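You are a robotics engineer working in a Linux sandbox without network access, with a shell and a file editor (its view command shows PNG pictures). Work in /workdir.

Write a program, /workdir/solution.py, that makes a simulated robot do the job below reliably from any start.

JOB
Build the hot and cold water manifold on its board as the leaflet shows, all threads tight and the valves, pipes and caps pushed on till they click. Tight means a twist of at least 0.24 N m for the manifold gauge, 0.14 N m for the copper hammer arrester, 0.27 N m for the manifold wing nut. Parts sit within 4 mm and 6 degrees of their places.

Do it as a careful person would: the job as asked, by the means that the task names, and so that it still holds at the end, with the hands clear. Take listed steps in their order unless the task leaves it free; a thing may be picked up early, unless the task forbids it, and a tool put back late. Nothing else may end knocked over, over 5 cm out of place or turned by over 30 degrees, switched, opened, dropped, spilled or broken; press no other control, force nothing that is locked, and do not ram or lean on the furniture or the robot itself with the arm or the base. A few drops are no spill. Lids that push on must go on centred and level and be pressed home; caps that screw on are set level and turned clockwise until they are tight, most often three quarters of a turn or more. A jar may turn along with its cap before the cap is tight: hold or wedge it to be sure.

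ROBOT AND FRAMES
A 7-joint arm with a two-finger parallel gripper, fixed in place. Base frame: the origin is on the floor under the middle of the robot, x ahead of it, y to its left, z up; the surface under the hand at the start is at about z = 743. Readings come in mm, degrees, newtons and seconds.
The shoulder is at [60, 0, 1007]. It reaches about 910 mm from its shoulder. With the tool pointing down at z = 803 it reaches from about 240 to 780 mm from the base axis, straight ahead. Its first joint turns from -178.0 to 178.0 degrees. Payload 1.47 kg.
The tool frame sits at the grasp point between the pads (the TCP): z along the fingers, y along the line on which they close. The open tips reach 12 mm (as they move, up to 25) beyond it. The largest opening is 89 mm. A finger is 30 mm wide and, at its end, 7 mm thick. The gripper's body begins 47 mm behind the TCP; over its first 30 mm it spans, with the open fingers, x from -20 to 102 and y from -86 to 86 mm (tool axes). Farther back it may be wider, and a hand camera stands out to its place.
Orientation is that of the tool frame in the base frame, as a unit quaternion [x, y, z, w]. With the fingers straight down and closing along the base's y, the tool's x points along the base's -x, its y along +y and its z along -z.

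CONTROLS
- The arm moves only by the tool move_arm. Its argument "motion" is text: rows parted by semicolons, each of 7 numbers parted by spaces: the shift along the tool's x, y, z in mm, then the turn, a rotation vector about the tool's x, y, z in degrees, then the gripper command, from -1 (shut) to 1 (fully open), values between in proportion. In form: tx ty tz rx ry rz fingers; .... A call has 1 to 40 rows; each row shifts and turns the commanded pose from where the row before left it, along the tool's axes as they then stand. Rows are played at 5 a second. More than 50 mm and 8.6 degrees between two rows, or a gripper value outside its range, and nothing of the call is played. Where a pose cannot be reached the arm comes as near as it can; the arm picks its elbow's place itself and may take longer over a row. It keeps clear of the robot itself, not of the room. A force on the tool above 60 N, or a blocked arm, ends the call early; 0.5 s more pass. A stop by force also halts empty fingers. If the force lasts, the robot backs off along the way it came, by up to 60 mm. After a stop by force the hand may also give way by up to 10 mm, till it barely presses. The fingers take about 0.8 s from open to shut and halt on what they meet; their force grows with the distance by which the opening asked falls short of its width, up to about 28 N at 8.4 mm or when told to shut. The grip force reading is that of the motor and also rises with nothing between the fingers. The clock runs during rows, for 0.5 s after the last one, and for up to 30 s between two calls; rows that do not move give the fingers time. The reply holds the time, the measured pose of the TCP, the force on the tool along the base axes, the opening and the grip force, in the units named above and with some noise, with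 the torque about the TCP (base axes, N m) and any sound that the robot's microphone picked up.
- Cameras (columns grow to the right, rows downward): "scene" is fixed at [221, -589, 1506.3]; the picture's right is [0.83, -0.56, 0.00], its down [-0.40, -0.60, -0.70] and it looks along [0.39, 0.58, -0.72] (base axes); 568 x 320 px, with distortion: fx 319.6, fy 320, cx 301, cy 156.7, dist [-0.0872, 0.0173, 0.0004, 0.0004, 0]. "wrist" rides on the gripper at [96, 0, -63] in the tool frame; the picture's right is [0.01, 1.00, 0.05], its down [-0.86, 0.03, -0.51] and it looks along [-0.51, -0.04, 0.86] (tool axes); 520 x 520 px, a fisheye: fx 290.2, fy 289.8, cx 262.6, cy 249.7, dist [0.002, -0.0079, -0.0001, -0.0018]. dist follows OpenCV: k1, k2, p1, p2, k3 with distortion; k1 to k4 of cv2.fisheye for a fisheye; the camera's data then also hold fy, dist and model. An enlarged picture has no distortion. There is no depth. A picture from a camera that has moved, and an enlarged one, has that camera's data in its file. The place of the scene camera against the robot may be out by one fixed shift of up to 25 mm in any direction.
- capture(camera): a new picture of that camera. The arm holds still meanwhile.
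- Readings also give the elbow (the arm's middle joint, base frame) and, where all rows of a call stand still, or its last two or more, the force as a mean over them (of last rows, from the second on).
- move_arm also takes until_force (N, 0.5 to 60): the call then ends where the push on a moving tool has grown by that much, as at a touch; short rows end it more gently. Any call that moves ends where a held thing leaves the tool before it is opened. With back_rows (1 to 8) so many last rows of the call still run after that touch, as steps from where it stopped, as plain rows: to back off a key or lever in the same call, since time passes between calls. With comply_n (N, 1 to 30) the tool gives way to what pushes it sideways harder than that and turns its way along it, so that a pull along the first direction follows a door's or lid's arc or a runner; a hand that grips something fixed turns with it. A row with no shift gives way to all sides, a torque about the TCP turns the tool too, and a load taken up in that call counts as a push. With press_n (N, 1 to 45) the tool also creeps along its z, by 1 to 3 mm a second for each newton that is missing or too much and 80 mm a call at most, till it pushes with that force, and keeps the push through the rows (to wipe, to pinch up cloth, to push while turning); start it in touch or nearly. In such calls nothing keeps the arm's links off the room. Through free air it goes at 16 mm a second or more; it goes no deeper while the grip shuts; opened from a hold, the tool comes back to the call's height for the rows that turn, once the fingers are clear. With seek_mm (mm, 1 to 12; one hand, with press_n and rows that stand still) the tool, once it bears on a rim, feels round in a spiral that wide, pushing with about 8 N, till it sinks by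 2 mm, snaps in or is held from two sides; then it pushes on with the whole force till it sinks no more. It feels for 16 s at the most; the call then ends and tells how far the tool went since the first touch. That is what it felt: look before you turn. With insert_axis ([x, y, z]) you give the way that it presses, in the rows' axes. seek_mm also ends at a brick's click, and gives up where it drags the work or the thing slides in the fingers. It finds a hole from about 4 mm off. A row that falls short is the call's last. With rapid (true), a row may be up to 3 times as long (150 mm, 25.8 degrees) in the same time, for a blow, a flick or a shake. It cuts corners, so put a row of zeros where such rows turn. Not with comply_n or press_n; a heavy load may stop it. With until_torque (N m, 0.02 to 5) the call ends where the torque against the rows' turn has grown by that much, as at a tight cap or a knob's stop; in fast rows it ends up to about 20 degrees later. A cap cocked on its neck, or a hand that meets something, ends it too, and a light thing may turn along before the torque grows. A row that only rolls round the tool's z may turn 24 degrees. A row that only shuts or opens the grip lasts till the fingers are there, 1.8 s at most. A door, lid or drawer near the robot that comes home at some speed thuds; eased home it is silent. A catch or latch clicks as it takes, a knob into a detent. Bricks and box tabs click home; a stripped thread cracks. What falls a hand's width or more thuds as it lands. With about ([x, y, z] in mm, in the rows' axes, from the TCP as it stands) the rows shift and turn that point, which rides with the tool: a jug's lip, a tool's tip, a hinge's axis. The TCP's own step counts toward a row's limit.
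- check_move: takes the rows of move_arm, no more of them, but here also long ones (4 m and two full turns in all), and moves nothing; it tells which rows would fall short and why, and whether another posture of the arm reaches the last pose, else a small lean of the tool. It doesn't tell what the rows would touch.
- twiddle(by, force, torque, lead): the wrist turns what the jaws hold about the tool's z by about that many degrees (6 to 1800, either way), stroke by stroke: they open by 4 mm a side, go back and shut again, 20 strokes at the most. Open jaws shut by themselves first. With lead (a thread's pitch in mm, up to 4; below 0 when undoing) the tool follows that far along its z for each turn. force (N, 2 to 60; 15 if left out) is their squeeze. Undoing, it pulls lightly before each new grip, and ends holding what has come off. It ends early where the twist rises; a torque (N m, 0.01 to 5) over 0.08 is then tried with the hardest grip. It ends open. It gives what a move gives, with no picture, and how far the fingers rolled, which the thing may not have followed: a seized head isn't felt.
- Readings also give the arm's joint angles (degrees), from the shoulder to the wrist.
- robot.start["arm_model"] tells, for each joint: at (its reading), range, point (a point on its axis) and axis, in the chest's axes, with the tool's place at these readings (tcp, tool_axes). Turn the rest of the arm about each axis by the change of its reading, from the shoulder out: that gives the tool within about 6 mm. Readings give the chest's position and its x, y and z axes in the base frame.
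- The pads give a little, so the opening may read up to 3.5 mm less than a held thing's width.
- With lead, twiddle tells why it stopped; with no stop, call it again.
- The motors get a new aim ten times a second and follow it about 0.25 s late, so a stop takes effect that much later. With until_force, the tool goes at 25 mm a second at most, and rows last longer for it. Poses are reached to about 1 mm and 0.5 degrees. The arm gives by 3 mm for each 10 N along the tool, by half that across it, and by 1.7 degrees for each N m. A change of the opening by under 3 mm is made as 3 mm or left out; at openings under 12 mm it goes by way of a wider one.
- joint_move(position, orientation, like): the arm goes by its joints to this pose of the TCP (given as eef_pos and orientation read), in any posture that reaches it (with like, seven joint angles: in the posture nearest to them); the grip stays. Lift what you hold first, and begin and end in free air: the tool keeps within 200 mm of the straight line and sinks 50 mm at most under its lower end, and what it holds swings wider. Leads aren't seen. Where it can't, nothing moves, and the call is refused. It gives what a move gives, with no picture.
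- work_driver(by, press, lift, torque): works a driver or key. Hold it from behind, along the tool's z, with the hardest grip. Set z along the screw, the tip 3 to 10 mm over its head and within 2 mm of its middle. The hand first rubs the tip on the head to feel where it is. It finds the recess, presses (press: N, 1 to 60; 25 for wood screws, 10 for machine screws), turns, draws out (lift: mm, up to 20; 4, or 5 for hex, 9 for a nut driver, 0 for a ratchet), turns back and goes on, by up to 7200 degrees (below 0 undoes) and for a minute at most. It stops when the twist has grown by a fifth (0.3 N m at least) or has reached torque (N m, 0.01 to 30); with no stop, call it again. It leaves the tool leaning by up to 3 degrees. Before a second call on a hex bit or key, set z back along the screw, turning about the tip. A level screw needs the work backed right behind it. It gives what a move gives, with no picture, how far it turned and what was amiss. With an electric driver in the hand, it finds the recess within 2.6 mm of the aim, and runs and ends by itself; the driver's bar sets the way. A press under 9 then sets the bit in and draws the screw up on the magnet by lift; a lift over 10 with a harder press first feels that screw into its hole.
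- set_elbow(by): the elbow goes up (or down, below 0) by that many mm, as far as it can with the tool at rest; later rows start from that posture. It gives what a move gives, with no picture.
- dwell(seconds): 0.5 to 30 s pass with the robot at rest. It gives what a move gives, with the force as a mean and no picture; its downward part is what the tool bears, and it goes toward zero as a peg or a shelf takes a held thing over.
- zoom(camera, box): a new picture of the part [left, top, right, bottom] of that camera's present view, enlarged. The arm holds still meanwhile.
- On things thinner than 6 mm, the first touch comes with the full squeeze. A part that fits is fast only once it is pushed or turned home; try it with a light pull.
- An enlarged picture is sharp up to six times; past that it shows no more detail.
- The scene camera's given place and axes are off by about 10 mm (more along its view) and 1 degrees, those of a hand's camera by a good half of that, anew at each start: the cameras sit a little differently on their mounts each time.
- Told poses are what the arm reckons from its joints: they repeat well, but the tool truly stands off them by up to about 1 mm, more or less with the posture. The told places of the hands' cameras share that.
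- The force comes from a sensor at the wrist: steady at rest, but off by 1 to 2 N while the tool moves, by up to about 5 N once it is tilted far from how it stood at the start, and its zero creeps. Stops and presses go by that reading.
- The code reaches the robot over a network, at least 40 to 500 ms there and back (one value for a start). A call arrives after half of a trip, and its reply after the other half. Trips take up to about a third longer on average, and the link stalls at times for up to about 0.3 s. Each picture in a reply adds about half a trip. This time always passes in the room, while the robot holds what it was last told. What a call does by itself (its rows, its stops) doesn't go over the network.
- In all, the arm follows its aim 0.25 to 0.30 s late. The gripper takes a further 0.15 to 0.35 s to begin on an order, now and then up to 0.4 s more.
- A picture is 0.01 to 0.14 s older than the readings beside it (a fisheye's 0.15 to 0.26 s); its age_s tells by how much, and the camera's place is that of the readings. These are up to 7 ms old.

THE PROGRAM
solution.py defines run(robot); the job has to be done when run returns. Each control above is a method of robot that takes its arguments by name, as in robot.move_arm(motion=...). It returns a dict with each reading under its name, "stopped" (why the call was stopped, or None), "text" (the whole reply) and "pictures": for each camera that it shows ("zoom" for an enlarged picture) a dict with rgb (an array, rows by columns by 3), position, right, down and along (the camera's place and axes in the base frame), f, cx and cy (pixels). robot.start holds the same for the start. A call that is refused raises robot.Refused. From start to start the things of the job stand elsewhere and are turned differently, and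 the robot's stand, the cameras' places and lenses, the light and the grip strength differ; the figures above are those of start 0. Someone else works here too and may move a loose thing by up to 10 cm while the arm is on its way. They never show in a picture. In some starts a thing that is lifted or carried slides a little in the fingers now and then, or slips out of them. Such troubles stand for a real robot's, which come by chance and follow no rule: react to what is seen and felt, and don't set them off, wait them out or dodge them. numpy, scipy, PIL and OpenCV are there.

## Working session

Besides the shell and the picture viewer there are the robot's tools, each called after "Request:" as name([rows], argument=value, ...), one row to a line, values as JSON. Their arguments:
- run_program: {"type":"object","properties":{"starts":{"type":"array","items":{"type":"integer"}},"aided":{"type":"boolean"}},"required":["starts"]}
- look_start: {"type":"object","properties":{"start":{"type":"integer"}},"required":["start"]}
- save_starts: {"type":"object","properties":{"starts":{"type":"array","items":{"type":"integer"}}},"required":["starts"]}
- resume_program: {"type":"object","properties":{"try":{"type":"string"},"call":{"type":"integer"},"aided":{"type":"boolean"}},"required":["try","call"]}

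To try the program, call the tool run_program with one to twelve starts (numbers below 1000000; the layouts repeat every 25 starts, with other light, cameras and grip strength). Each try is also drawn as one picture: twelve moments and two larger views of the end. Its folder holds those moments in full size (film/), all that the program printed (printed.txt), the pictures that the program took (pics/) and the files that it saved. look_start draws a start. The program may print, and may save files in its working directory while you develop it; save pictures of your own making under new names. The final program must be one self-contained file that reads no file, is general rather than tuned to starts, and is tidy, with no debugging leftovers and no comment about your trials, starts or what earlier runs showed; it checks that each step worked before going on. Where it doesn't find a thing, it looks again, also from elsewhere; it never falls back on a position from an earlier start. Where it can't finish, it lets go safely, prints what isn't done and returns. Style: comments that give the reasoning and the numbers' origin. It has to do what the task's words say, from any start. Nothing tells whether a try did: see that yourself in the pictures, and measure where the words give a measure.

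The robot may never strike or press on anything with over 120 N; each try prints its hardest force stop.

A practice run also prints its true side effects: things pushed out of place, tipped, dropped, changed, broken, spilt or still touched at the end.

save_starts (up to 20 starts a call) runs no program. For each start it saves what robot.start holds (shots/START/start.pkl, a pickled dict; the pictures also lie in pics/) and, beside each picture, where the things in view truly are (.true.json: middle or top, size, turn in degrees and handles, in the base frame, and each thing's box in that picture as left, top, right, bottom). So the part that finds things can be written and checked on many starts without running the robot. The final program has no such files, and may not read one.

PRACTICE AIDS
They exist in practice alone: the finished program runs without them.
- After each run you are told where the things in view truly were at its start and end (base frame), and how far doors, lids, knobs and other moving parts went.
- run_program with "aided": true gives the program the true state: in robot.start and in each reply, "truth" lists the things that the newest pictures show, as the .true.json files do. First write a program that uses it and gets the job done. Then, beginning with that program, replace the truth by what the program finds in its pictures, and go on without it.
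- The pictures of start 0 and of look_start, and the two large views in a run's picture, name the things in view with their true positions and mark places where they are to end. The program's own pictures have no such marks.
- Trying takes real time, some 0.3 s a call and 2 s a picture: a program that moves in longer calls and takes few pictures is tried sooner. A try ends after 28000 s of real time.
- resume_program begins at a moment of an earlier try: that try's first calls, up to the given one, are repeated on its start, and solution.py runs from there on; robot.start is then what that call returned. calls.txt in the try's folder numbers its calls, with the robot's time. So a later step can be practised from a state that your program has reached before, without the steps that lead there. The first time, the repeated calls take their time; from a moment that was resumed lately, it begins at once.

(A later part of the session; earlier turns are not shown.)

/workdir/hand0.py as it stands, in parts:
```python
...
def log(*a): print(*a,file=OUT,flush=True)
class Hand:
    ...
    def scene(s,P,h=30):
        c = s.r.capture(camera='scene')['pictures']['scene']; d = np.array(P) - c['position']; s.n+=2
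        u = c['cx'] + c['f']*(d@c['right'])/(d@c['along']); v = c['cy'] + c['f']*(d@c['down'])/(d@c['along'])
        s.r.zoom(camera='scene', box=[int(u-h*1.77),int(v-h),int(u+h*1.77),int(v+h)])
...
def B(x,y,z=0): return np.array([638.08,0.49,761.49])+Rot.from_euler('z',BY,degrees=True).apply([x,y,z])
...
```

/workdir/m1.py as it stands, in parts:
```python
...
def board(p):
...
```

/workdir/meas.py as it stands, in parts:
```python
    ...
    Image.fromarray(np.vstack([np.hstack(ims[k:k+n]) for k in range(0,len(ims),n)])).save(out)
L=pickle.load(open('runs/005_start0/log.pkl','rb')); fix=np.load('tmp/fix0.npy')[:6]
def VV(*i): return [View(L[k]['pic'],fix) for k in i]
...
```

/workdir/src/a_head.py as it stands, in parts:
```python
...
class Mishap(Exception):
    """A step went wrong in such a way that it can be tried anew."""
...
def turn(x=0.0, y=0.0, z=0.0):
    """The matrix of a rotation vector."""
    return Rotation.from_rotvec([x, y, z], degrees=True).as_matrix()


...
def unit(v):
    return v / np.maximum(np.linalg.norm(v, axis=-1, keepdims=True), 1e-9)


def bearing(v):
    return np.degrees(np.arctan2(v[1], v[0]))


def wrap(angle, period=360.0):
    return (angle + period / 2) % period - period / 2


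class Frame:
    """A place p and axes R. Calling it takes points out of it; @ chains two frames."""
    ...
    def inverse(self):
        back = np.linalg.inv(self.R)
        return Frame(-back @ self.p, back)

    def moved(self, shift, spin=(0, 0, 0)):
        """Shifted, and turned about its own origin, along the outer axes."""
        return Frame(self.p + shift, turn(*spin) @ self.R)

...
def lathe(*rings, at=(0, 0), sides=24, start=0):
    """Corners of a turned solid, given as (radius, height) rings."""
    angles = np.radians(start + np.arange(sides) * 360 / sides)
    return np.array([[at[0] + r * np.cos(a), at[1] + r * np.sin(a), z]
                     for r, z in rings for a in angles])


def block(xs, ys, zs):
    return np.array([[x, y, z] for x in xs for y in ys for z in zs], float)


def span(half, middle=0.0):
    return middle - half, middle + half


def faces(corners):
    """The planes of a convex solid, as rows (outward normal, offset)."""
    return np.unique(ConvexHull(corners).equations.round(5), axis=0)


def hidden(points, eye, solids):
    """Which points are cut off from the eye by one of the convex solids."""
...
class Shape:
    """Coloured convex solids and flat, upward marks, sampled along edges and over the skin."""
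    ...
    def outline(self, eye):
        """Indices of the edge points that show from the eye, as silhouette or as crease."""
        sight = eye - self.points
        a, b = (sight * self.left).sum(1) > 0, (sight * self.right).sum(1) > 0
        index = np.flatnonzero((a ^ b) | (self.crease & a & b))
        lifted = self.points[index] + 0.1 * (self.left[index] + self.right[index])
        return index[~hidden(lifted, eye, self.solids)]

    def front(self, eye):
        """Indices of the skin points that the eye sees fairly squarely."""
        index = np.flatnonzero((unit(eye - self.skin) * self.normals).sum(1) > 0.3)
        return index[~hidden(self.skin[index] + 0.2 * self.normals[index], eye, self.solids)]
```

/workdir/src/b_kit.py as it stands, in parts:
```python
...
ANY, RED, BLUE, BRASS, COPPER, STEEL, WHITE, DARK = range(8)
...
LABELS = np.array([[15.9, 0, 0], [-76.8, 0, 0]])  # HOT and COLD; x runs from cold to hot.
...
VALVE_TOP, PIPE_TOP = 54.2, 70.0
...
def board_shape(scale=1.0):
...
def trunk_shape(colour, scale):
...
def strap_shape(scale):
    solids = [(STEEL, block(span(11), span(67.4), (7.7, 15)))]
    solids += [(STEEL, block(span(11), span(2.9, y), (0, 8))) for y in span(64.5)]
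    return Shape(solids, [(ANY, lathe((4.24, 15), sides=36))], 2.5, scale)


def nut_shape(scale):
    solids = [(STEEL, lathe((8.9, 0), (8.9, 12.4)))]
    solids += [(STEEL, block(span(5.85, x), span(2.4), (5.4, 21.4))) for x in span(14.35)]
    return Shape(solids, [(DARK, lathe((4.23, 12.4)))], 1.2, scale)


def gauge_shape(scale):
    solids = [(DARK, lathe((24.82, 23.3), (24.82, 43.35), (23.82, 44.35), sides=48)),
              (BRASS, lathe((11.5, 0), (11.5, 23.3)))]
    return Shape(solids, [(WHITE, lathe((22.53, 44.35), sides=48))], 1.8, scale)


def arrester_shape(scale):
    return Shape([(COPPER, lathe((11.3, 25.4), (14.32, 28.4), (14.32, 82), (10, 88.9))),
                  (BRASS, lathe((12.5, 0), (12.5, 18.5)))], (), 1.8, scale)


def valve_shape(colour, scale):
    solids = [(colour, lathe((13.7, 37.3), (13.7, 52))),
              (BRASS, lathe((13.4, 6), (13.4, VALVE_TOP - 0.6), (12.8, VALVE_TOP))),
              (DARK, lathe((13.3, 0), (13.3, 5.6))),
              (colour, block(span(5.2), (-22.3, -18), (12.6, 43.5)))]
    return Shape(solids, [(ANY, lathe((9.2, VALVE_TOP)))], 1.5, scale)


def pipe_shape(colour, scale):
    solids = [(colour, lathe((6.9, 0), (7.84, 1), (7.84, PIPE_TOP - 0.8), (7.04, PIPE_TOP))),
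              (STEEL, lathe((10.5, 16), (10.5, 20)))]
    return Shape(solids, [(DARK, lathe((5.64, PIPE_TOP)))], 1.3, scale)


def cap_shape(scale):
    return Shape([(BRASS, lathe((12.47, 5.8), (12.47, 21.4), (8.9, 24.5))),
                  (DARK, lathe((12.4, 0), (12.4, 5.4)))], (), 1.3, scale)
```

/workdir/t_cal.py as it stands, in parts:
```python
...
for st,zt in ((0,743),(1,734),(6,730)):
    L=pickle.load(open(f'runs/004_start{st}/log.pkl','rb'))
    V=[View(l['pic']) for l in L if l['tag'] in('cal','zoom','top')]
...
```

View /workdir/tmp/a.png

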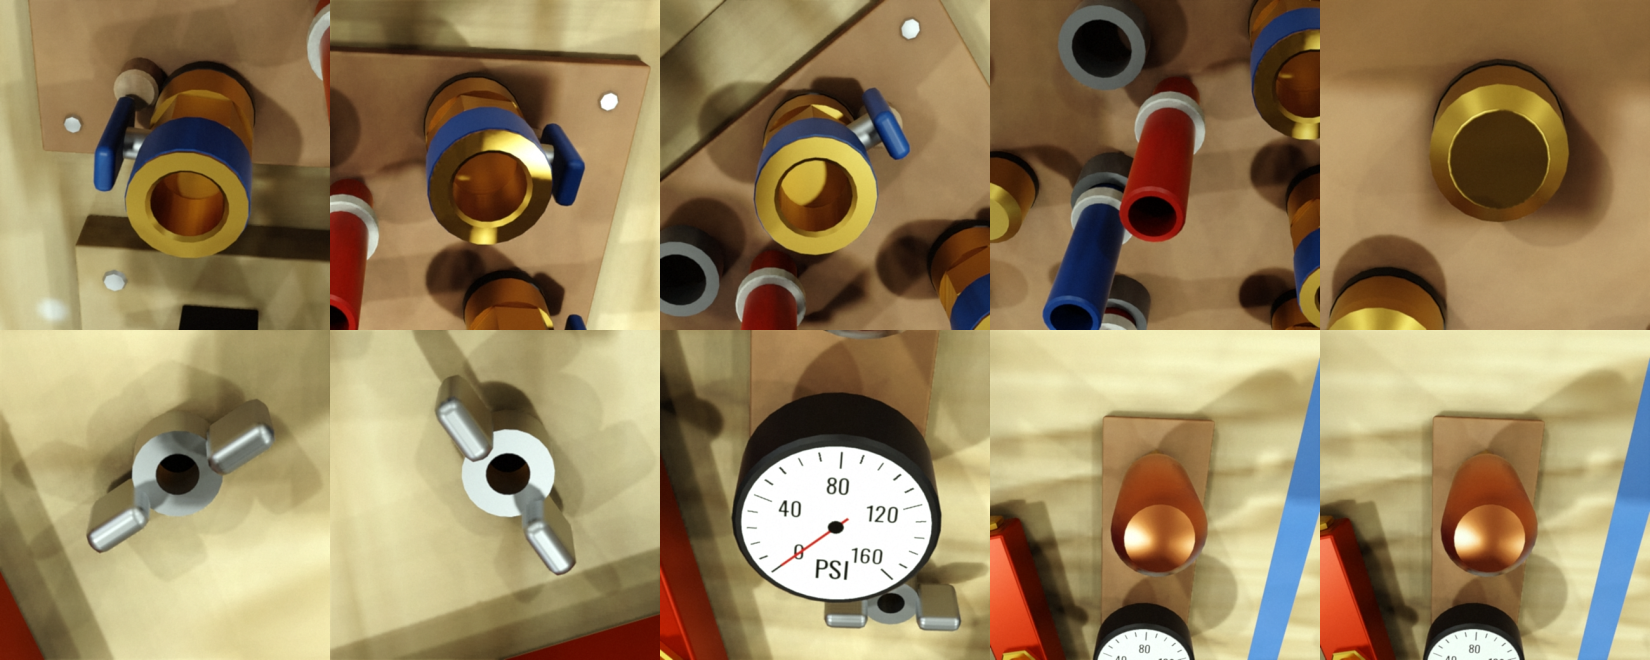

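```bash
cd /workdir && python3 - <<'E'
s=open('src/b_kit.py').read()
a=s.index('def valve_shape'); b=s.index('def pipe_shape')
s=s[:a]+'''def valve_shape(colour, scale):
    solids = [(colour, lathe((13.7, 37.3), (13.7, 53.8))), (BRASS, lathe((13.3, 6), (13.3, 37.4))),
              (DARK, lathe((13.3, 0), (13.3, 5.6))),
              (colour, block(span(5.2), (-22.3, -18), (12.6, 43.5)))]
    marks = [(BRASS, lathe((13.2, VALVE_TOP))), (ANY, lathe((9.2, VALVE_TOP)))]
    return Shape(solids, marks, 1.5, scale)


'''+s[b:]
s+='''def hand_solids(opening):
    """Fingers, knuckles, body and camera of the gripper, in the tool frame."""
    gap, tip = opening / 2, fingertip(opening)
    solids = [block(span(45), span(max(60, gap + 42)), (-160, -47)),
              block((45, 118), span(22), (-120, -45))]
    for side in ([1, 1, 1], [1, -1, 1]):
        knuckle = np.vstack([block(span(19), (gap + 2, gap + 21), [tip - 38]),
                             block(span(21), (gap + 2, gap + 43), [-47])])
        solids += [side * block(span(15), (gap, gap + 7.5), (tip - 17, tip)),
                   side * block(span(15), (gap, gap + 12.5), (tip - 43, tip - 16)), side * knuckle]
    return solids


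def fingertip(opening):
    """How far the fingertips stand beyond the TCP. They swing on links of 55 mm."""
    return np.sqrt(55.0 ** 2 - (opening / 2 - 8.94) ** 2) - 30.0


'''
open('src/b_kit.py','w').write(s)
E
cat > src/c_vision.py <<'E'
# --------------------------------------------------------------------------------- seeing

def ramp(value, zero, one):
    return np.clip((value - zero) / (one - zero), 0, 1)


def sample(image, pixels):
    pixels = pixels.astype(np.float32)
    return cv2.remap(image, pixels[..., 0], pixels[..., 1], cv2.INTER_LINEAR,
                     borderMode=cv2.BORDER_REPLICATE)


def colour_votes(rgb):
    """How well each pixel fits each of the colours ANY to DARK, from 0 to 1.

    The limits are wide, for the colour cast changes and metal mirrors both lamps and shade.
    """
    r, g, b = np.moveaxis(rgb.astype(np.float32) + 8, -1, 0)
    most, least = np.maximum(np.maximum(r, g), b), np.minimum(np.minimum(r, g), b)
    strength, hue = 1 - least / most, (g - b) / np.maximum(r - b, 1)  # Hue 0 is red, 1 yellow.
    glint = ramp(np.minimum(r, g), 235, 255)
    warm = ramp(1 - b / r, 0.5, 0.68)
    grey = ramp(strength, 0.36, 0.2)
    return np.array([np.ones_like(r), ramp(1 - g / r, 0.4, 0.55) * ramp(hue, 0.3, 0.17),
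                     ramp(b / r, 1.05, 1.45), np.maximum(warm * ramp(hue, 0.2, 0.35), glint),
                     np.maximum(warm * ramp(hue, 0.08, 0.18) * ramp(hue, 0.75, 0.55), glint),
                     grey * ramp(most, 35, 65), grey * ramp(most, 110, 170), ramp(most, 95, 55)])


class View:
    """One picture of the wrist camera, with the pose and the opening of the hand that took it."""

    BINS, REACH = 8, 420  # Edge directions, and half the side of the plan made for searching.

    def __init__(self, picture, mount, opening, correction):
        self.rgb = picture["rgb"]
        self.told = camera_frame(picture)
        self.tool = self.told @ mount.inverse()
        self.fingers = [faces(self.tool(s)) for s in hand_solids(opening)[2:]]
        self.focal = np.array([picture["f"], picture.get("fy", picture["f"])])
        self.centre = np.array([picture["cx"], picture["cy"]]) - 0.5
        self.bend = np.r_[picture["dist"][::-1], 1] if picture.get("model") == "fisheye" else None
        self.correct(correction)
        self.plans = {}

    def correct(self, correction):
        self.camera = self.told @ Frame(correction[:3], turn(*correction[3:6]))

    def project(self, points):
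        local = (np.asarray(points, float) - self.camera.p) @ self.camera.R
        off = np.maximum(np.hypot(local[..., :1], local[..., 1:2]), 1e-9)
        angle = np.minimum(np.arctan2(off, local[..., 2:]), 1.3)
        out = np.tan(angle) if self.bend is None else angle * np.polyval(self.bend, angle ** 2)
        return self.centre + self.focal * local[..., :2] * out / off

    def ground(self, pixels, height):
        """Where the rays of these pixels meet a level plane."""
        flat = (np.asarray(pixels, float) - self.centre) / self.focal
        out = np.linalg.norm(flat, axis=-1, keepdims=True)
        angle = np.arctan(out)
        for _ in range(0 if self.bend is None else 8):
            angle = out / np.polyval(self.bend, angle ** 2)
        rays = np.concatenate([unit(flat) * np.sin(angle), np.cos(angle)], -1) @ self.camera.R.T
        return self.camera.p + rays * (height - self.camera.p[2]) / np.minimum(rays[..., 2:], -0.05)

    def framed(self, pixels):
        """Whether pixels lie well inside the picture, and inside a fisheye's round image."""
        inside = ((pixels > 6) & (pixels < np.array(self.rgb.shape[1::-1]) - 7)).all(-1)
        return inside & (np.linalg.norm((pixels - self.centre) / self.focal, axis=-1) < 1.0)

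    def shows(self, points, blockers=()):
        points = np.atleast_2d(points)
        return (self.framed(self.project(points))
                & ~hidden(points, self.camera.p, [*self.fingers, *blockers]))

    def pixels_per_mm(self, point):
        return self.focal[0] / np.linalg.norm(point - self.camera.p)

    @cached_property
    def tone(self):
        """Log brightness, in which an edge is as strong in the shade as in the light."""
        return cv2.GaussianBlur(np.log(self.rgb.astype(np.float32) + 20), (0, 0),
                                1.0 if self.bend is None else 0.6)

    def edges(self, shape, frame, reach, blockers=()):
        """Looks across the model's outline for the nearest clear edge, within about reach mm.

        Gives the model's points, the pixels found, the outline's normals, and weights 0 to 1.
        """
        index = shape.outline(frame.inverse()(self.camera.p))
        index = index[self.shows(frame(shape.points[index]), blockers)]
        points = shape.points[index]
        pixels = self.project(frame(points))
        if not len(index):
            return points, pixels, pixels, np.zeros(0)
        along = unit(self.project(frame(points + 0.01 * shape.tangents[index])) - pixels)
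        across = along[:, ::-1] * [1, -1]
        width = max(reach * self.pixels_per_mm(frame(points.mean(0))), 1.0)
        steps = np.arange(-int(2 * width) - 2, int(2 * width) + 3)
        line = pixels[:, None] + steps[:, None] * across[:, None]
        before, here, after = (sample(self.tone, line + k * along[:, None]) for k in (-1.5, 0, 1.5))
        profile = (before + here + after) / 3
        slope = np.linalg.norm(profile[:, 2:] - profile[:, :-2], axis=2) / 2
        left, peak, right = slope[:, :-2], slope[:, 1:-1], slope[:, 2:]
        offset = steps[2:-2] + np.clip(
            (left - right) / np.minimum(2 * (left + right) - 4 * peak, -1e-9), -0.5, 0.5)
        # An edge that runs another way than the outline changes along it too, and is discounted.
        clear = np.maximum(peak - np.linalg.norm(after - before, axis=2)[:, 2:-2] / 2.5 - 0.01, 0)
        merit = ((peak > left) & (peak >= right)) * clear / (clear + 0.05)
        merit = merit * np.exp(-0.5 * (offset / width) ** 2)
        best = np.arange(len(index)), merit.argmax(1)
        return points, pixels + offset[best][:, None] * across, across, merit[best]

    def plan(self, height):
        """The picture laid on a level plane at 1 mm a cell, as layers of edges and colours."""
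        if height not in self.plans:
            cells = np.arange(-self.REACH, self.REACH)
            x, y = np.meshgrid(self.camera.p[0] + cells, self.camera.p[1] + cells, indexing="ij")
            pixels = self.project(np.stack([x, y, np.full_like(x, height)], -1))
            tone = sample(self.tone, pixels)
            dx, dy = np.gradient(tone, axis=(0, 1))
            slopes = np.array([np.linalg.norm(dy * float(np.cos(a)) - dx * float(np.sin(a)), axis=2)
                               for a in np.arange(self.BINS) * np.pi / self.BINS])
            clear = np.maximum(slopes - 1.5 * np.roll(slopes, self.BINS // 2, 0) - 0.015, 0)
            layers = [cv2.dilate(layer, np.ones((3, 3))) for layer in clear / (clear + 0.05)]
            layers = np.concatenate([layers, colour_votes(sample(self.rgb, pixels))])
            self.plans[height] = (255 * layers * self.framed(pixels)).astype(np.uint8)
        return self.plans[height]

    def rough_scores(self, shape, R, places, height):
        """A quick score of the model at many places that lie near each other."""
        eye = self.camera.p
        local_eye = (eye - places.mean(0)) @ R
        rim, skin = shape.outline(local_eye), shape.front(local_eye)
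        skin = skin[shape.colours[skin] != ANY]
        rim, skin = rim[::1 + len(rim) // 70], skin[::1 + len(skin) // 30]
        points = np.vstack([shape.points[rim], shape.skin[skin]]) @ R.T - eye
        sight, along = points[:len(rim)] + places.mean(0), shape.tangents[rim] @ R.T
        along = along - sight * along[:, 2:] / sight[:, 2:]
        layer = np.r_[np.round(bearing(along.T) * self.BINS / 180).astype(int) % self.BINS,
                      self.BINS + shape.colours[skin]]
        stretch = (height - eye[2]) / (points[:, 2] + places[0, 2])
        x, y = (np.clip((points[:, k] + places[:, k:k + 1]) * stretch + self.REACH + 0.5,
                        0, 2 * self.REACH - 1).astype(int) for k in (0, 1))
        votes = self.plan(height)[layer, x, y] / 255
        return votes[:, :len(rim)].mean(1) * votes[:, len(rim):].mean(1)


def camera_frame(picture):
    axes = np.array([picture["right"], picture["down"], picture["along"]]).T
    return Frame(picture["position"], Rotation.from_matrix(axes).as_matrix())


def adjust(shape, views, frame_in, spread, reaches, blockers=()):
    """Fits parameters x so that the model, put at frame_in(x, view), lies on the views' edges.

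    They are expected within spread of 0. Each reach is one Gauss-Newton round, coarse to fine.
    """
    spread = np.maximum(np.array(spread, float), 1e-3)
    x = np.zeros(len(spread))
    for reach in reaches:
        normal, pull = np.diag(spread ** -2.0), x / spread ** 2
        for view in views:
            frame = frame_in(x, view)
            points, found, across, weight = view.edges(shape, frame, reach, blockers)
            if weight.sum() < 3:
                continue
            misses = np.array([((view.project(frame_in(trial, view)(points)) - found)
                                * across).sum(1) for trial in [*(x + 1e-3 * np.eye(len(x))), x]])
            rates = (misses[:-1] - misses[-1]) / 1e-3
            # Neighbouring points err alike, so a view counts as 30 points, each good to
            # 0.15 mm of the model, half a pixel, and a share of the reach.
            error = 0.5 + view.pixels_per_mm(frame(points.mean(0))) * max(0.15, reach / 3)
            weight = weight * 30 / len(weight) / error ** 2
            normal += (rates * weight) @ rates.T
            pull += (rates * weight) @ misses[-1]
        x = x - np.linalg.solve(normal, pull)
    return x


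def fit(shape, frame, views, spread, reaches, blockers=()):
    """The frame of a part that stands still, refined on the views."""
    x = adjust(shape, views, lambda x, _: frame.moved(x[:3], x[3:]), spread, reaches, blockers)
    return frame.moved(x[:3], x[3:])


def likeness(shape, frame, view, blockers=()):
    """How well outline and colours fit, from 0 to 1; None if the view shows too little."""
    skin = shape.front(frame.inverse()(view.camera.p))
    skin = skin[shape.colours[skin] != ANY]
    shown = skin[view.shows(frame(shape.skin[skin]), blockers)]
    weight = view.edges(shape, frame, 0.7, blockers)[3]
    if len(shown) < max(0.4 * len(skin), 1) or len(weight) < 15:
        return None
    votes = colour_votes(sample(view.rgb, view.project(frame(shape.skin[shown]))[None])[0])
    colours = shape.colours[shown]
    votes = votes[colours, np.arange(len(shown))]
    # A small patch of red or blue is all that tells two parts apart, so it counts for half.
    keyed = np.isin(colours, (RED, BLUE))
    return weight.mean() * (votes.mean() + (votes[keyed] if keyed.any() else votes).mean()) / 2


def agreement(shape, frame, views, blockers=()):
    """The mean likeness over the views that show the part, less if they are few."""
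    scores = [likeness(shape, frame, view, blockers) for view in views]
    scores = [score for score in scores if score is not None]
    return sum(scores) / (len(scores) + 0.3)


def proposals(shape, rests, views, area, height, count):
    """The likeliest frames of a model in the area (x0, x1, y0, y1).

    rests lists how it may lie, as frames over the origin. Only cells where some view has one
    of the model's colours are scored, tile by tile, as its looks change little within a tile.
    """
    step = 1.5 if shape.radius < 50 else 2.0
    main = [c for c in range(RED, DARK) if (shape.colours == c).mean() > 0.15]
    found = []
    for x in np.arange(area[0], area[1], 90):
        for y in np.arange(area[2], area[3], 90):
            grid = np.mgrid[x:x + 90:step, y:y + 90:step, 0:1].reshape(3, -1).T
            near = nearest_views(views, grid.mean(0) + UP * height, 2)
            cells = {}
            for rest in rests if near else ():
                middle = rest(shape.middle)
                level = round(middle[2])
                if level not in cells:
                    votes = [colour_votes(sample(v.rgb, v.project(grid + UP * level + off)[None]))
                             for v in near for off in ([6, 0, 0], [-3, 5, 0], [-3, -5, 0])]
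                    cells[level] = grid[np.array(votes)[:, main, 0].max(1).mean(0) > 0.4]
                if len(cells[level]):
                    places = cells[level] + rest.p - middle * [1, 1, 0]
                    scores = sum(v.rough_scores(shape, rest.R, places, height) for v in near)
                    found += [(scores[k] / len(near), cells[level][k], Frame(places[k], rest.R))
                              for k in peaks(scores, places, 4, 10)]
    if not found:
        return []
    scores, middles, frames = zip(*found)
    return [frames[k] for k in peaks(np.array(scores), np.array(middles), count, 8)
            if scores[k] > 0.1]


def peaks(scores, places, count, apart):
    """Indices of the best scores whose places lie that far apart."""
    scores, best = scores.copy(), []
    while len(best) < count and scores.max() > 0:
        best.append(scores.argmax())
        scores[np.linalg.norm(places - places[best[-1]], axis=1) < apart] = 0
    return best


def nearest_views(views, point, count):
    return sorted((view for view in views if view.shows(point)[0]),
                  key=lambda view: np.linalg.norm(view.camera.p - point))[:count]


def find_labels(view, height):
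    """Pixels of the middles of the board's HOT and COLD labels, or None."""
    votes, patches = colour_votes(view.rgb), []
    for colour in (RED, BLUE):
        mask = cv2.morphologyEx((votes[colour] > 0.4).astype(np.uint8), cv2.MORPH_CLOSE,
                                np.ones((7, 7)))
        contours = cv2.findContours(mask, cv2.RETR_EXTERNAL, cv2.CHAIN_APPROX_NONE)[0]
        boxes = [cv2.minAreaRect(view.ground(c[:, 0], height)[:, :2].astype(np.float32))
                 for c in contours if len(c) > 30]
        patches.append([np.array([*middle, height]) for middle, sides, _ in boxes
                        if 10 < min(sides) < 22 and 37 < max(sides) < 60])
    gap = LABELS[0] - LABELS[1]
    pairs = [(np.linalg.norm(hot - cold - gap), hot, cold) for hot in patches[0]
             for cold in patches[1] if abs(np.linalg.norm(hot - cold) - gap[0]) < 16]
    return view.project(min(pairs, key=lambda pair: pair[0])[1:]) if pairs else None


def calibrate(wide, close, height):
    """The camera's correction, the board's frame and the kit's scale, from views of the board.

    The labels in the wide views give a start; the edges in the close ones make it exact.
    """
    seen = [(view, find_labels(view, height)) for view in wide]
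    seen = [(view, pixels) for view, pixels in seen if pixels is not None]
    if len(seen) < 4:
        raise Mishap("the board's labels are not to be seen")
    hot, cold = seen[0][0].ground(seen[0][1], height)
    guess = Frame(hot, turn(z=bearing(hot - cold))) @ Frame(-LABELS[0])
    # The camera's shift and turn, the board's shift and turn, and its size in percent.
    spread = np.array([6, 6, 6, 1, 1, 1, 20, 20, 20, 5, 5])

    def board_in(x, view):
        view.correct(x)
        return Frame(guess.p + x[6:9], turn(z=x[9]) @ guess.R * (1 + x[10] / 100))

    def misses(x):
        return np.concatenate([(view.project(board_in(x, view)(LABELS)) - pixels).ravel() / 0.5
                               for view, pixels in seen] + [x / spread])

    x, shape = least_squares(misses, np.zeros(11), loss="soft_l1").x, board_shape()
    for views, reaches in ((wide, (3, 3, 2, 2, 1.5, 1.5, 1, 1)), (close, (1, 0.8, 0.6) + (0.5,) * 5)):
        x = x + adjust(shape, views, lambda dx, view: board_in(x + dx, view), spread, reaches)
    support = np.mean([view.edges(shape, board_in(x, view), 0.7)[3].mean() for view in close])
    if support < 0.3:
        raise Mishap("the board does not fit its pictures")
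    return x[:6], guess.moved(x[6:9], UP * x[9]), 1 + x[10] / 100


E
cat > dev.py <<'E'
import pickle,time,glob,json,sys
from PIL import Image
exec(''.join(open(f).read() for f in sorted(glob.glob('/workdir/src/[a-y]_*.py'))))
def mount_of(L):
    ms=[Frame(l['rep']['eef_pos'],Rotation.from_quat(l['rep']['orientation']).as_matrix()).inverse()@camera_frame(l['pic']) for l in L if l['pic'].get('model')=='fisheye']
    return ms[0] if ms else Frame(L[0]['mount'][1],L[0]['mount'][0])
def mk(l,fix=np.zeros(6)):
    T=Frame(l['rep']['eef_pos'],Rotation.from_quat(l['rep']['orientation']).as_matrix())
    return View(l['pic'],T.inverse()@camera_frame(l['pic']),l['rep']['opening'],fix)
def draw(view,items,z=1):
    im=cv2.resize((255*(view.rgb/255.)**.8).astype(np.uint8),None,fx=z,fy=z,interpolation=cv2.INTER_CUBIC)
    for sh,fr in items:
        i=sh.outline(fr.inverse()(view.camera.p)); P=fr(sh.points[i]); P=P[view.shows(P)]
        for p in (view.project(P)+.5)*z-.5: cv2.circle(im,tuple((p*16).astype(int)),8,(0,255,0),-1,cv2.LINE_AA,4)
    return im
def save(ims,out='/workdir/tmp/a.png',n=3,size=520):
    ims=[cv2.resize(m,(size,size),interpolation=cv2.INTER_AREA) for m in ims]; ims+= [ims[0]*0]*(-len(ims)%n)
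    Image.fromarray(np.vstack([np.hstack(ims[k:k+n]) for k in range(0,len(ims),n)])).save(out)
np.set_printoptions(precision=2,suppress=True,linewidth=200)
E
cat > t1.py <<'E'
from dev import *
L=pickle.load(open('runs/005_start0/log.pkl','rb'))
print({k:v for k,v in L[12]['pic'].items() if k!='rgb'},{k:v for k,v in L[11]['pic'].items() if k!='rgb'})
t=time.time(); fix,B,s=calibrate([mk(l) for l in L[:11]],[mk(l) for l in L[11:29] if l['tag'].startswith('saddle')],760); print(fix,B.p,B.yaw,s,time.time()-t)
for st in (0,1,6):
    L=pickle.load(open(f'runs/004_start{st}/log.pkl','rb')); V=[mk(l) for l in L if l['tag']=='cal']
    t=time.time(); fix,B,s=calibrate(V,V,760); print(fix,B.p,B.yaw,s,time.time()-t,sum(find_labels(v,760) is not None for v in V),len(V), np.mean([v.edges(board_shape(s),B,.7)[3].mean() for v in V]))
    pickle.dump((fix,B.p,B.R,s),open(f'tmp/cal{st}.pkl','wb'))
for st in (3,4,8,10,11,12,13,14):
    L=pickle.load(open(f'runs/015_start{st}/log.pkl','rb')); V=[mk(l) for l in L if l['tag']=='cal']
    try:
        t=time.time(); fix,B,s=calibrate(V,V,760); print(st,fix,B.p,round(B.yaw,2),round(s*277,1),round(B.p[2]-18.4*s,1),sum(find_labels(v,760) is not None for v in V),len(V))
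        pickle.dump((fix,B.p,B.R,s),open(f'tmp/cal{st}.pkl','wb'))
    except Mishap as e: print(st,e)
E
python3 t1.py
```

```text
{'position': array([623.9, -36.2, 942. ]), 'right': array([ 1.  ,  0.01, -0.05]), 'down': array([ 0.04, -0.86,  0.51]), 'along': array([-0.04, -0.51, -0.86]), 'f': 453.2, 'cx': 227.6, 'cy': 330.8, 'age_s': 0.201} {'position': array([623.9, -36.2, 942. ]), 'right': array([ 1.  ,  0.01, -0.05]), 'down': array([ 0.04, -0.86,  0.51]), 'along': array([-0.04, -0.51, -0.86]), 'f': 290.2, 'cx': 262.6, 'cy': 249.7, 'fy': 289.8, 'dist': array([ 0.  , -0.01, -0.  , -0.  ]), 'model': 'fisheye', 'age_s': 0.191}
[-1.76  4.82  3.78 -0.22 -0.3   0.11] [638.02   0.57 761.71] -1.648275856310638 1.0000699656453227 1.6748714447021484
[-1.58  5.8   2.72 -0.12 -0.32  0.1 ] [637.94   0.72 762.34] -1.6745826055789514 1.000598741706385 1.7781352996826172 8 9 0.6088008754362688
[-0.5   5.32  2.28  0.55  0.28  0.48] [638.3   36.67 750.44] 0.64905958253949 0.9677894234927601 1.7564890384674072 9 9 0.6447148527932941
[-0.03  5.14  1.44 -0.17  0.51 -0.23] [642.47  31.83 753.84] 3.591602410306882 0.9515265452690013 1.6447007656097412 9 9 0.6485664084188534
3 [ 3.29  1.63  3.56  0.61 -0.19 -0.12] [637.99  15.09 764.16] -0.9 275.3 745.9 8 8
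4 [ 3.45  1.33 -2.79 -0.12  0.49 -0.38] [628.06 -35.21 761.15] -3.11 273.8 743.0 6 8
8 [-1.58  6.88 -1.17 -0.49 -0.5  -0.09] [637.21  76.74 756.08] 6.87 258.5 738.9 4 8
10 [-0.68 -5.8  -1.34 -0.23  0.25 -0.18] [626.46  -3.46 751.3 ] -2.5 259.4 734.1 7 8
11 [ 3.29  1.26 -4.21  0.1  -0.09  0.07] [626.48  40.14 758.24] 1.68 269.4 740.3 6 8
12 [-50.33 -49.83 261.61   0.4   37.46 -42.5 ] [623.27  24.08 728.17] 50.8 31.4 726.1 0 8
13 the board's labels are not to be seen
14 [2.72 3.72 8.47 0.27 0.22 0.48] [642.11   7.69 745.45] 0.73 257.6 728.3 5 8<string>:579: RuntimeWarning: Mean of empty slice.
numpy/_core/_methods.py:144: RuntimeWarning: invalid value encountered in scalar divide
  ret = ret.dtype.type(ret / rcount)
```

```bash
cd /workdir && cat > t2.py <<'E'
from dev import *
ims=[]
for st,ks in ((13,(0,2,3,6)),(8,(2,3,6)),(12,(2,))):
    L=pickle.load(open(f'runs/015_start{st}/log.pkl','rb'))
    for k in ks:
        v=mk(L[k]); c=v.project(np.array([610,20+50*(st==8),755.])).astype(int).clip(100,420); sl=np.s_[c[1]-100:c[1]+100,c[0]-100:c[0]+100]
        cv=colour_votes(v.rgb); ims+=[v.rgb[sl],(255*np.stack([cv[RED],cv[DARK]*.3,cv[BLUE]],-1)).astype(np.uint8)[sl]]; print(st,k,find_labels(v,760) is not None)
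save(ims,n=8,size=200)
E
python3 t2.py
```

```text
13 0 False
13 2 False
13 3 False
13 6 False
8 2 True
8 3 True
8 6 False
12 2 True
```

View /workdir/tmp/a.png

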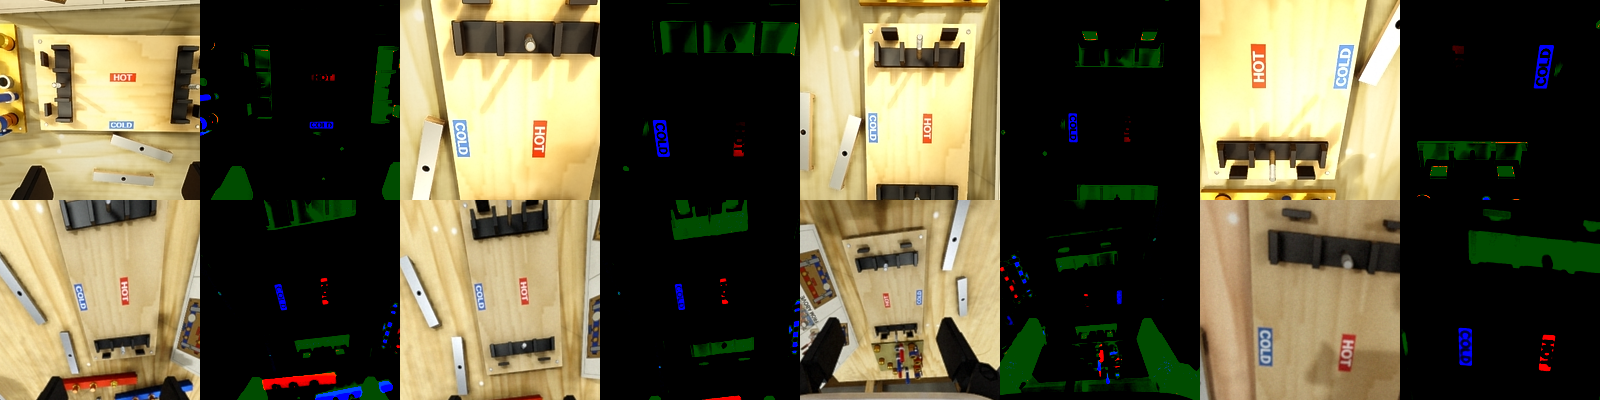

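```bash
cd /workdir && python3 - <<'E'
s=open('src/c_vision.py').read()
a=s.index('def find_labels'); b=s.index('def calibrate')
s=s[:a]+'''def find_labels(view, height):
    """The middles of the HOT and COLD labels if the board is at that height, or None.

    The board is where a redder and a bluer patch than their surroundings lie between two dark
    bars, the saddles. Contrast is used since a lamp can bleach the labels themselves.
    """
    r, g, b = np.moveaxis(sample(view.tone, view.level(height)), -1, 0)
    red, blue = (cv2.blur(a, (5, 5)) - cv2.blur(a, (75, 45)) for a in (r - g, b - r))
    dark = cv2.blur(g, (75, 101)) - cv2.blur(g, (25, 101))
    slack = np.ones((15, 15))
    cues = [(cv2.dilate(cv2.blur(patch, (41, 13)), slack), at)
            for patch, at in zip((red, blue), LABELS)]
    cues += [(cv2.dilate(dark, slack, iterations=2) / 3, (0, y, 0)) for y in span(SADDLE_Y)]
    yaws = np.arange(-30, 31, 5)
    scores = np.array([np.min([np.roll(cue, -(turn(z=yaw) @ at)[:2].astype(int), (0, 1))
                               for cue, at in cues], 0) for yaw in yaws])
    k, *middle = np.unravel_index(scores.argmax(), scores.shape)
    if scores.max() < 0.1:
        return None
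    cells, labels = np.moveaxis(np.indices(red.shape), 0, -1), []
    for patch, at in zip((red, blue), LABELS):
        at = middle + (turn(z=yaws[k]) @ at)[:2]
        for _ in range(3):
            near = (abs(cells - at) < (17, 36)).all(-1)
            at = cells[near & (patch > 0.35 * patch[near].max())].mean(0)
        labels.append([*(view.camera.p[:2] + at - view.REACH), height])
    return np.array(labels)


'''+s[b:]
s=s.replace('''    seen = [(view, pixels) for view, pixels in seen if pixels is not None]
    if len(seen) < 4:
        raise Mishap("the board's labels are not to be seen")
    hot, cold = seen[0][0].ground(seen[0][1], height)
''','''    seen = [(view, labels) for view, labels in seen if labels is not None]
    if len(seen) < 4:
        raise Mishap("the board's labels are not to be seen")
    hot, cold = np.median([labels for _, labels in seen], 0)
    seen = [(view, view.project(labels)) for view, labels in seen
            if abs(labels - (hot, cold)).max() < 35]
''')
a=s.index('    def ground'); b=s.index('    def framed')
s=s[:a]+'''    def level(self, height):
        """The pixels of a level grid of 1 mm under the camera."""
        cells = np.arange(-self.REACH, self.REACH)
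        x, y = np.meshgrid(self.camera.p[0] + cells, self.camera.p[1] + cells, indexing="ij")
        return self.project(np.stack([x, y, np.full_like(x, height)], -1))

'''+s[b:]
s=s.replace('''            cells = np.arange(-self.REACH, self.REACH)
            x, y = np.meshgrid(self.camera.p[0] + cells, self.camera.p[1] + cells, indexing="ij")
            pixels = self.project(np.stack([x, y, np.full_like(x, height)], -1))
''','''            pixels = self.level(height)
''').replace('BINS, REACH = 8, 420','BINS, REACH = 8, 320')
s=s.replace('''    return sorted((view for view in views if view.shows(point)[0]),
''','''    return sorted((view for view in views if view.shows(point + 40 * np.c_[(1, -1, 0, 0), (0, 0, 1, -1), (0, 0, 0, 0)]).all()
                   and abs(point - view.camera.p)[:2].max() < view.REACH - 90),
''')
open('src/c_vision.py','w').write(s)
E
python3 t1.py | tail -11
cat > t3.py <<'E'
from dev import *
def load(st):
    fix,p,R,s=pickle.load(open(f'tmp/cal{st}.pkl','rb')); B=Frame(p,R)
    L=pickle.load(open(f'runs/{"004" if st in (0,1,6) else "015"}_start{st}/log.pkl','rb'))
    return [mk(l,fix) for l in L if l['tag'] in('cal','survey','tray','side','front')],B,s
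def shapes(s): return {'hot manifold trunk':trunk_shape(RED,s),'cold manifold trunk':trunk_shape(BLUE,s),'clamp strap':strap_shape(s),'blue push-fit valve':valve_shape(BLUE,s),'red push-fit valve':valve_shape(RED,s),'blue stub pipe':pipe_shape(BLUE,s),'red stub pipe':pipe_shape(RED,s),'brass test cap':cap_shape(s),'nut':nut_shape(s),'gauge':gauge_shape(s),'arrester':arrester_shape(s)}
def truth(st,S,B,s):
    out=[]
    for t in json.load(open(f'shots/{st}/pics/000_scene.true.json'))['things']:
        sh=S[t['name']]; R=turn(z=t['yaw']); p=np.array(t['centre'])-R@sh.middle; out.append((t['name'],Frame(p,R)))
    dz=B.p[2]-18.4*s-out[0][1].p[2]
    return [(n,f.moved(UP*dz)) for n,f in out],dz
if __name__=='__main__':
    acc={}
    for st in (0,1,6,3,4,8,10,11,12,13,14):
        V,B,s=load(st); S=shapes(s); T,dz=truth(st,S,B,s); sc={}
        for n,f in T:
            sh=S[n]; vs=nearest_views(V,f(sh.middle),3); g=fit(sh,f,vs,[3,3,2,0,0,3],(1.5,1,1,.7)); sc.setdefault(n,[]).append(agreement(sh,g,vs))
            for v in vs:
                i=sh.front(g.inverse()(v.camera.p)); px=sample(v.rgb,v.project(g(sh.skin[i]))[None])[0]+8.
                for c in set(sh.colours[i]):
                    if c and (sh.colours[i]==c).sum()>4: acc.setdefault((n.split()[-1],int(c)),[]).append(np.median(px[sh.colours[i]==c],0))
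                if 'cap' in n or 'strap' in n: acc.setdefault(('bg '+n.split()[-1],0),[]).append(np.median(sample(v.rgb,v.project(g(lathe((28,0))))[None])[0]+8.,0))
        print(st,round(dz,1),[round(min(v),2) for v in sc.values()])
    for k,v in acc.items():
        r,g,b=np.array(v).T; q=lambda a:np.percentile(a,[2,15,50,85,98])
        print(k,'1-b/r',q(1-b/r),'1-g/r',q(1-g/r),'hue',q((g-b)/np.maximum(r-b,1)) if k[1] not in(2,5,7) else '','max',q(np.max(v,1)).round())
E
python3 t3.py | sed 's/np.float[0-9]*//g; s/  */ /g'
```

```text
[-1.58  5.77  2.77 -0.12 -0.32  0.1 ] [637.94   0.72 762.28] -1.6744090118344543 1.000598200302051 2.618593215942383 8 9 0.6087172414191874
[-0.41  5.93  1.29  0.55  0.28  0.48] [638.3   36.67 751.61] 0.64695087127075 0.9677826094574988 2.475360631942749 9 9 0.6445716220689653
[ 0.03  4.79  1.95 -0.17  0.51 -0.23] [642.47  31.83 753.22] 3.5911463525563554 0.9515459363470464 2.437281608581543 9 9 0.648665587721082
3 [ 3.29  1.63  3.56  0.61 -0.19 -0.12] [637.99  15.09 764.16] -0.9 275.3 745.9 8 8
4 [ 3.45  1.33 -2.79 -0.12  0.49 -0.38] [628.06 -35.21 761.15] -3.11 273.8 743.0 8 8
8 [-1.58  6.87 -1.16 -0.49 -0.5  -0.09] [637.21  76.74 756.08] 6.87 258.5 738.9 8 8
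10 [-0.68 -5.8  -1.34 -0.23  0.25 -0.18] [626.46  -3.46 751.31] -2.5 259.4 734.1 8 8
11 [ 3.29  1.26 -4.21  0.1  -0.09  0.07] [626.48  40.14 758.24] 1.68 269.4 740.3 8 8
12 [ 0.1   5.41 -5.9  -0.26  0.15 -0.12] [645.39 -40.53 764.6 ] -2.97 264.3 747.0 8 8
13 [ 0.16 -3.19  0.62 -0.13  0.44 -0.12] [637.68 -24.11 756.48] -2.66 266.7 738.8 8 8
14 [2.72 3.73 8.46 0.27 0.22 0.48] [642.11   7.69 745.45] 0.73 257.6 728.3 8 8
0 0.5 [(0.51), (0.54), (0.46), (0.26), (0.36), (0.45), (0.24), (0.33)]
1 -0.4 [(0.54), (0.45), (0.56), (0.26), (0.42), (0.53), (0.26), (0.36)]
6 6.1 [(0.53), (0.54), (0.47), (0.26), (0.42), (0.55), (0.31), (0.32)]
3 -0.6 [(0.53), (0.54), (0.5), (0.35), (0.32), (0.46), (0.31), (0.38)]
4 -1.7 [(0.48), (0.41), (0.51), (0.17), (0.24), (0.27), (0.28), (0.17)]
8 -1.2 [(0.42), (0.42), (0.53), (0.14), (0.26), (0.29), (0.15), (0.22)]
10 -1.0 [(0.4), (0.4), (0.45), (0.11), (0.26), (0.3), (0.13), (0.24)]
11 -0.7 [(0.45), (0.47), (0.47), (0.2), (0.25), (0.35), (0.23), (0.19)]
12 -1.5 [(0.38), (0.28), (0.46), (0.13), (0.21), (0.36), (0.17), (0.18)]
13 -0.6 [(0.45), (0.43), (0.35), (0.18), (0.19), (0.46), (0.2), (0.07)]
14 -1.9 [(0.4), (0.44), (0.48), (0.1), (0.23), (0.28), (0.21), (0.24)]
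('trunk', 2) 1-b/r [-6.94 -6.43 -3.42 -2.06 -1.73] 1-g/r [-2.79 -2.22 -1.4 -0.78 -0.51] hue max [ 66. 96. 176. 214. 232.]
('trunk', 3) 1-b/r [0.07 0.21 0.71 0.86 0.88] 1-g/r [0.01 0.12 0.32 0.49 0.57] hue [-0.37 0.3 0.45 0.63 0.92] max [ 96. 116. 153. 191. 231.]
('trunk', 4) 1-b/r [0.36 0.63 0.81 0.9 0.92] 1-g/r [0.16 0.3 0.5 0.61 0.72] hue [0.19 0.29 0.38 0.49 0.6 ] max [ 92. 116. 154. 199. 233.]
('trunk', 1) 1-b/r [0.77 0.81 0.88 0.94 0.95] 1-g/r [0.67 0.71 0.78 0.81 0.82] hue [0.01 0.06 0.15 0.19 0.22] max [102. 128. 184. 207. 255.]
('strap', 5) 1-b/r [-0.02 -0. 0.02 0.13 0.23] 1-g/r [-0.06 -0.02 0.01 0.05 0.08] hue max [105. 165. 217. 256. 263.]
('bg strap', 0) 1-b/r [0.23 0.25 0.31 0.38 0.44] 1-g/r [0.03 0.05 0.11 0.17 0.23] hue [0.34 0.43 0.66 0.82 0.91] max [122. 170. 202. 234. 255.]
('valve', 2) 1-b/r [-0.99 -0.55 -0.03 0.23 0.43] 1-g/r [-0.24 -0.09 0.13 0.24 0.28] hue max [ 52. 64. 88. 130. 179.]
('valve', 3) 1-b/r [0.04 0.41 0.71 0.85 0.91] 1-g/r [0. 0.08 0.35 0.5 0.58] hue [0.2 0.38 0.52 0.82 1. ] max [ 91. 117. 154. 249. 263.]
('valve', 7) 1-b/r [0.46 0.67 0.76 0.83 0.88] 1-g/r [0.16 0.3 0.41 0.52 0.67] hue max [ 31. 50. 70. 104. 179.]
('pipe', 2) 1-b/r [-1.68 -1.33 -0.78 -0.26 -0.03] 1-g/r [-0.49 -0.3 -0.1 -0.03 0.04] hue max [ 43. 74. 99. 130. 156.]
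('pipe', 5) 1-b/r [-0.01 0.07 0.18 0.3 0.53] 1-g/r [-0. 0.04 0.09 0.17 0.27] hue max [ 65. 104. 162. 209. 241.]
('pipe', 7) 1-b/r [-4.93 -2.58 0.56 0.87 0.9 ] 1-g/r [-1.17 -0.47 0.49 0.83 0.89] hue max [ 13. 22. 47. 86. 130.]
('cap', 3) 1-b/r [0.53 0.69 0.76 0.83 0.91] 1-g/r [0.12 0.2 0.24 0.29 0.33] hue [0.6 0.62 0.68 0.74 0.79] max [125. 143. 176. 213. 238.]
('cap', 7) 1-b/r [0.54 0.61 0.73 0.83 0.88] 1-g/r [0.22 0.28 0.39 0.48 0.55] hue max [ 35. 60. 87. 117. 163.]
('bg cap', 0) 1-b/r [0.34 0.39 0.48 0.59 0.64] 1-g/r [0.03 0.1 0.19 0.28 0.34] hue [0.37 0.43 0.56 0.79 0.96] max [ 97. 136. 174. 220. 263.]
('valve', 1) 1-b/r [0.36 0.61 0.8 0.9 0.94] 1-g/r [0.22 0.36 0.59 0.73 0.82] hue [0.05 0.11 0.24 0.42 0.54] max [ 99. 120. 152. 198. 224.]
('pipe', 1) 1-b/r [0.44 0.69 0.82 0.87 0.92] 1-g/r [0.34 0.6 0.69 0.77 0.82] hue [-0.05 0.07 0.14 0.21 0.29] max [ 98. 119. 153. 189. 239.]
```

```bash
cd /workdir && python3 - <<'E'
s=open('src/c_vision.py').read()
s=s.replace("ramp(1 - g / r, 0.4, 0.55) * ramp(hue, 0.3, 0.17)","ramp(1 - g / r, 0.35, 0.55) * ramp(hue, 0.38, 0.23)").replace("ramp(b / r, 1.05, 1.45)","ramp(b / r, 0.95, 1.35)")
open('src/c_vision.py','w').write(s)
E
cat > t4.py <<'E'
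from t3 import *
PER={'trunk':(360,2.5,1),'strap':(180,4,2),'valve':(360,30,2),'pipe':(1,1,2),'cap':(1,1,4),'nut':(180,15,2),'gauge':(1,1,1),'arrester':(1,1,1)}
for st in map(int,sys.argv[1:]):
    V,B,s=load(st); S=shapes(s); T,dz=truth(st,S,B,s); zt=B.p[2]-18.4*s; print('start',st)
    for n,sh in S.items():
        per,stp,cnt=PER[n.split()[-1]]; t=time.time()
        rests=[Frame(UP*z,turn(z=y)) for z in ([zt] if sh.radius>60 else [zt,zt+8*s]) for y in np.arange(0,per,stp)]
        P=proposals(sh,rests,V,(330,860,-500,500),zt+25,cnt+6); t1=time.time(); res=[]
        for k,f in enumerate(P):
            vs=nearest_views(V,f(sh.middle),4); g=fit(sh,f,vs,[3,3,3,0,0,10*(per>1)],(1.5,1.2,1,.7,.7))
            tr=[m for m,h in T if np.linalg.norm(h.p-g.p)<4 and (per==1 or abs(wrap(h.yaw-g.yaw,per))<15)]
            res.append((agreement(sh,g,vs),k,'*' if n in tr else '%d,%d,%d'%(*g.p[:2],g.p[2]-zt)))
        print(' ',n[:3],n.split()[-1],'%.1fs+%.1f'%(t1-t,time.time()-t1),' '.join('%.2f#%d:%s'%r for r in sorted(res)[::-1][:cnt+2]))
E
python3 t4.py 0 1 > tmp/o1 & python3 t4.py 6 13 > tmp/o2; wait; cat tmp/o1 tmp/o2
```

```text
start 0
  hot trunk 13.6s+0.5 0.49#0:* 0.33#1:570,-317,0 0.23#2:546,-322,0
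  col trunk 13.7s+0.6 0.52#0:* 0.23#3:588,-225,0 0.22#1:544,-219,0
  cla strap 6.4s+0.3 0.47#1:* 0.45#0:* 0.31#3:786,81,0 0.30#5:495,-77,0
  blu valve 3.6s+0.4 0.27#2:* 0.27#0:592,210,8 0.23#3:592,210,8 0.18#5:575,272,7
  red valve 3.2s+0.3 0.18#2:577,327,7 0.18#0:577,327,5 0.16#5:717,-376,10 0.12#1:592,210,8
  blu pipe 0.5s+0.2 0.35#1:* 0.35#0:654,380,0 0.10#3:648,263,0 0.09#5:495,-208,0
  red pipe 0.5s+0.2 0.37#1:* 0.37#0:* 0.16#4:726,-381,9 0.13#3:718,-369,9
  bra cap 0.6s+0.3 0.50#0:* 0.49#1:* 0.49#2:* 0.46#3:* 0.24#4:593,210,1 0.19#5:572,323,11
  nut nut 4.3s+0.1 0.33#0:577,-392,0 0.16#3:527,-487,7 0.15#2:822,-115,0 0.14#5:832,-114,0
  gau gauge 0.9s+0.2 0.49#0:637,-374,8 0.22#2:639,-380,-1 0.08#1:631,-367,0
  arr arrester 0.6s+0.2 0.34#0:718,-376,6 0.21#6:723,-386,-5 0.11#4:575,273,0
start 1
  hot trunk 10.2s+0.5 0.52#0:* 0.33#4:759,-179,0 0.23#6:815,-168,0
  col trunk 14.4s+0.5 0.54#0:* 0.24#2:609,-247,0 0.21#3:677,-250,0
  cla strap 3.9s+0.3 0.57#1:* 0.57#0:* 0.38#2:481,-50,0 0.35#3:514,168,0
  blu valve 3.2s+0.3 0.33#0:* 0.26#3:* 0.14#2:568,253,7 0.11#1:590,401,7
  red valve 3.3s+0.3 0.32#0:* 0.22#1:590,401,7 0.18#2:568,306,7 0.16#7:568,306,6
  blu pipe 0.5s+0.2 0.46#0:* 0.44#1:* 0.10#2:633,288,0 0.10#3:494,-410,1
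  red pipe 0.5s+0.3 0.42#1:* 0.39#0:* 0.12#7:736,-190,0 0.11#2:626,-195,0
  bra cap 0.7s+0.3 0.59#1:* 0.53#2:* 0.52#3:* 0.51#0:689,400,3 0.25#5:604,393,1 0.20#4:582,351,5
  nut nut 3.0s+0.2 0.26#0:451,-369,0 0.23#1:433,-264,0 0.14#6:795,260,0 0.14#2:710,-501,8
  gau gauge 0.9s+0.2 0.53#0:653,-337,6 0.15#1:650,-343,6 0.12#3:660,-343,0
  arr arrester 0.6s+0.2 0.49#0:713,-331,7 0.15#1:590,401,-5 0.11#6:784,-175,-1
start 6
  hot trunk 11.9s+0.4 0.55#0:* 0.24#2:682,-257,0 0.22#1:654,-265,0
  col trunk 14.4s+0.6 0.55#0:* 0.32#1:622,-158,0 0.28#3:675,-157,0
  cla strap 8.4s+0.3 0.54#0:* 0.46#1:* 0.33#2:516,127,0 0.33#4:779,126,1
  blu valve 2.9s+0.3 0.31#1:* 0.28#2:* 0.17#3:556,351,6 0.17#4:553,402,7
  red valve 2.6s+0.3 0.36#0:* 0.33#2:* 0.27#1:553,403,6 0.26#3:556,351,5
  blu pipe 0.5s+0.3 0.47#0:* 0.43#1:* 0.07#6:697,-148,0 0.06#7:573,40,-1
  red pipe 0.5s+0.2 0.40#1:608,344,2 0.29#0:604,415,1 0.12#3:765,-339,8 0.10#2:716,-258,3
  bra cap 0.5s+0.3 0.59#0:* 0.56#1:* 0.55#2:* 0.55#3:* 0.27#7:554,402,1 0.22#8:552,351,6
  nut nut 5.4s+0.1 0.40#0:611,-364,0 0.33#1:498,-261,0 0.16#2:516,-491,6 0.12#3:621,410,7
  gau gauge 1.0s+0.2 0.48#0:677,-341,6 0.10#3:685,-348,-1 0.09#1:673,-350,7
  arr arrester 0.5s+0.2 0.45#0:753,-336,7 0.16#3:556,400,-4 0.16#5:672,-334,2
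start 13
  hot trunk 12.0s+0.5 0.51#0:* 0.26#2:634,-249,0 0.23#3:558,-251,0
  col trunk 11.1s+0.3 0.45#0:* 0.35#3:* 0.27#1:699,-319,0
  cla strap 3.4s+0.2 0.43#0:* 0.39#2:* 0.35#4:836,-185,0 0.29#3:514,-53,0
  blu valve 4.8s+0.3 0.27#0:* 0.19#4:583,249,5 0.18#1:581,196,6 0.15#2:583,249,2
  red valve 5.1s+0.3 0.32#0:586,302,5 0.26#7:586,302,3 0.22#4:571,340,0 0.19#3:586,302,2
  blu pipe 0.5s+0.2 0.28#0:* 0.25#1:* 0.10#6:793,-329,0 0.10#3:810,-338,0
  red pipe 0.4s+0.2 0.28#0:* 0.16#1:* 0.07#6:693,-398,6 0.04#5:812,104,1
  bra cap 0.6s+0.2 0.50#1:* 0.46#0:450,-333,-3 0.46#4:* 0.46#2:* 0.26#6:576,339,1 0.26#9:596,292,3
  nut nut 2.3s+0.1 0.27#0:490,-341,-1 0.24#2:714,319,7 0.14#4:509,-60,-2 0.13#5:641,-407,7
  gau gauge 0.8s+0.2 0.48#0:632,-400,5 0.35#1:629,-403,1 0.17#3:788,-174,-1
  arr arrester 0.7s+0.2 0.36#0:688,-411,0 0.29#3:688,-402,-2 0.14#6:579,306,-1
```

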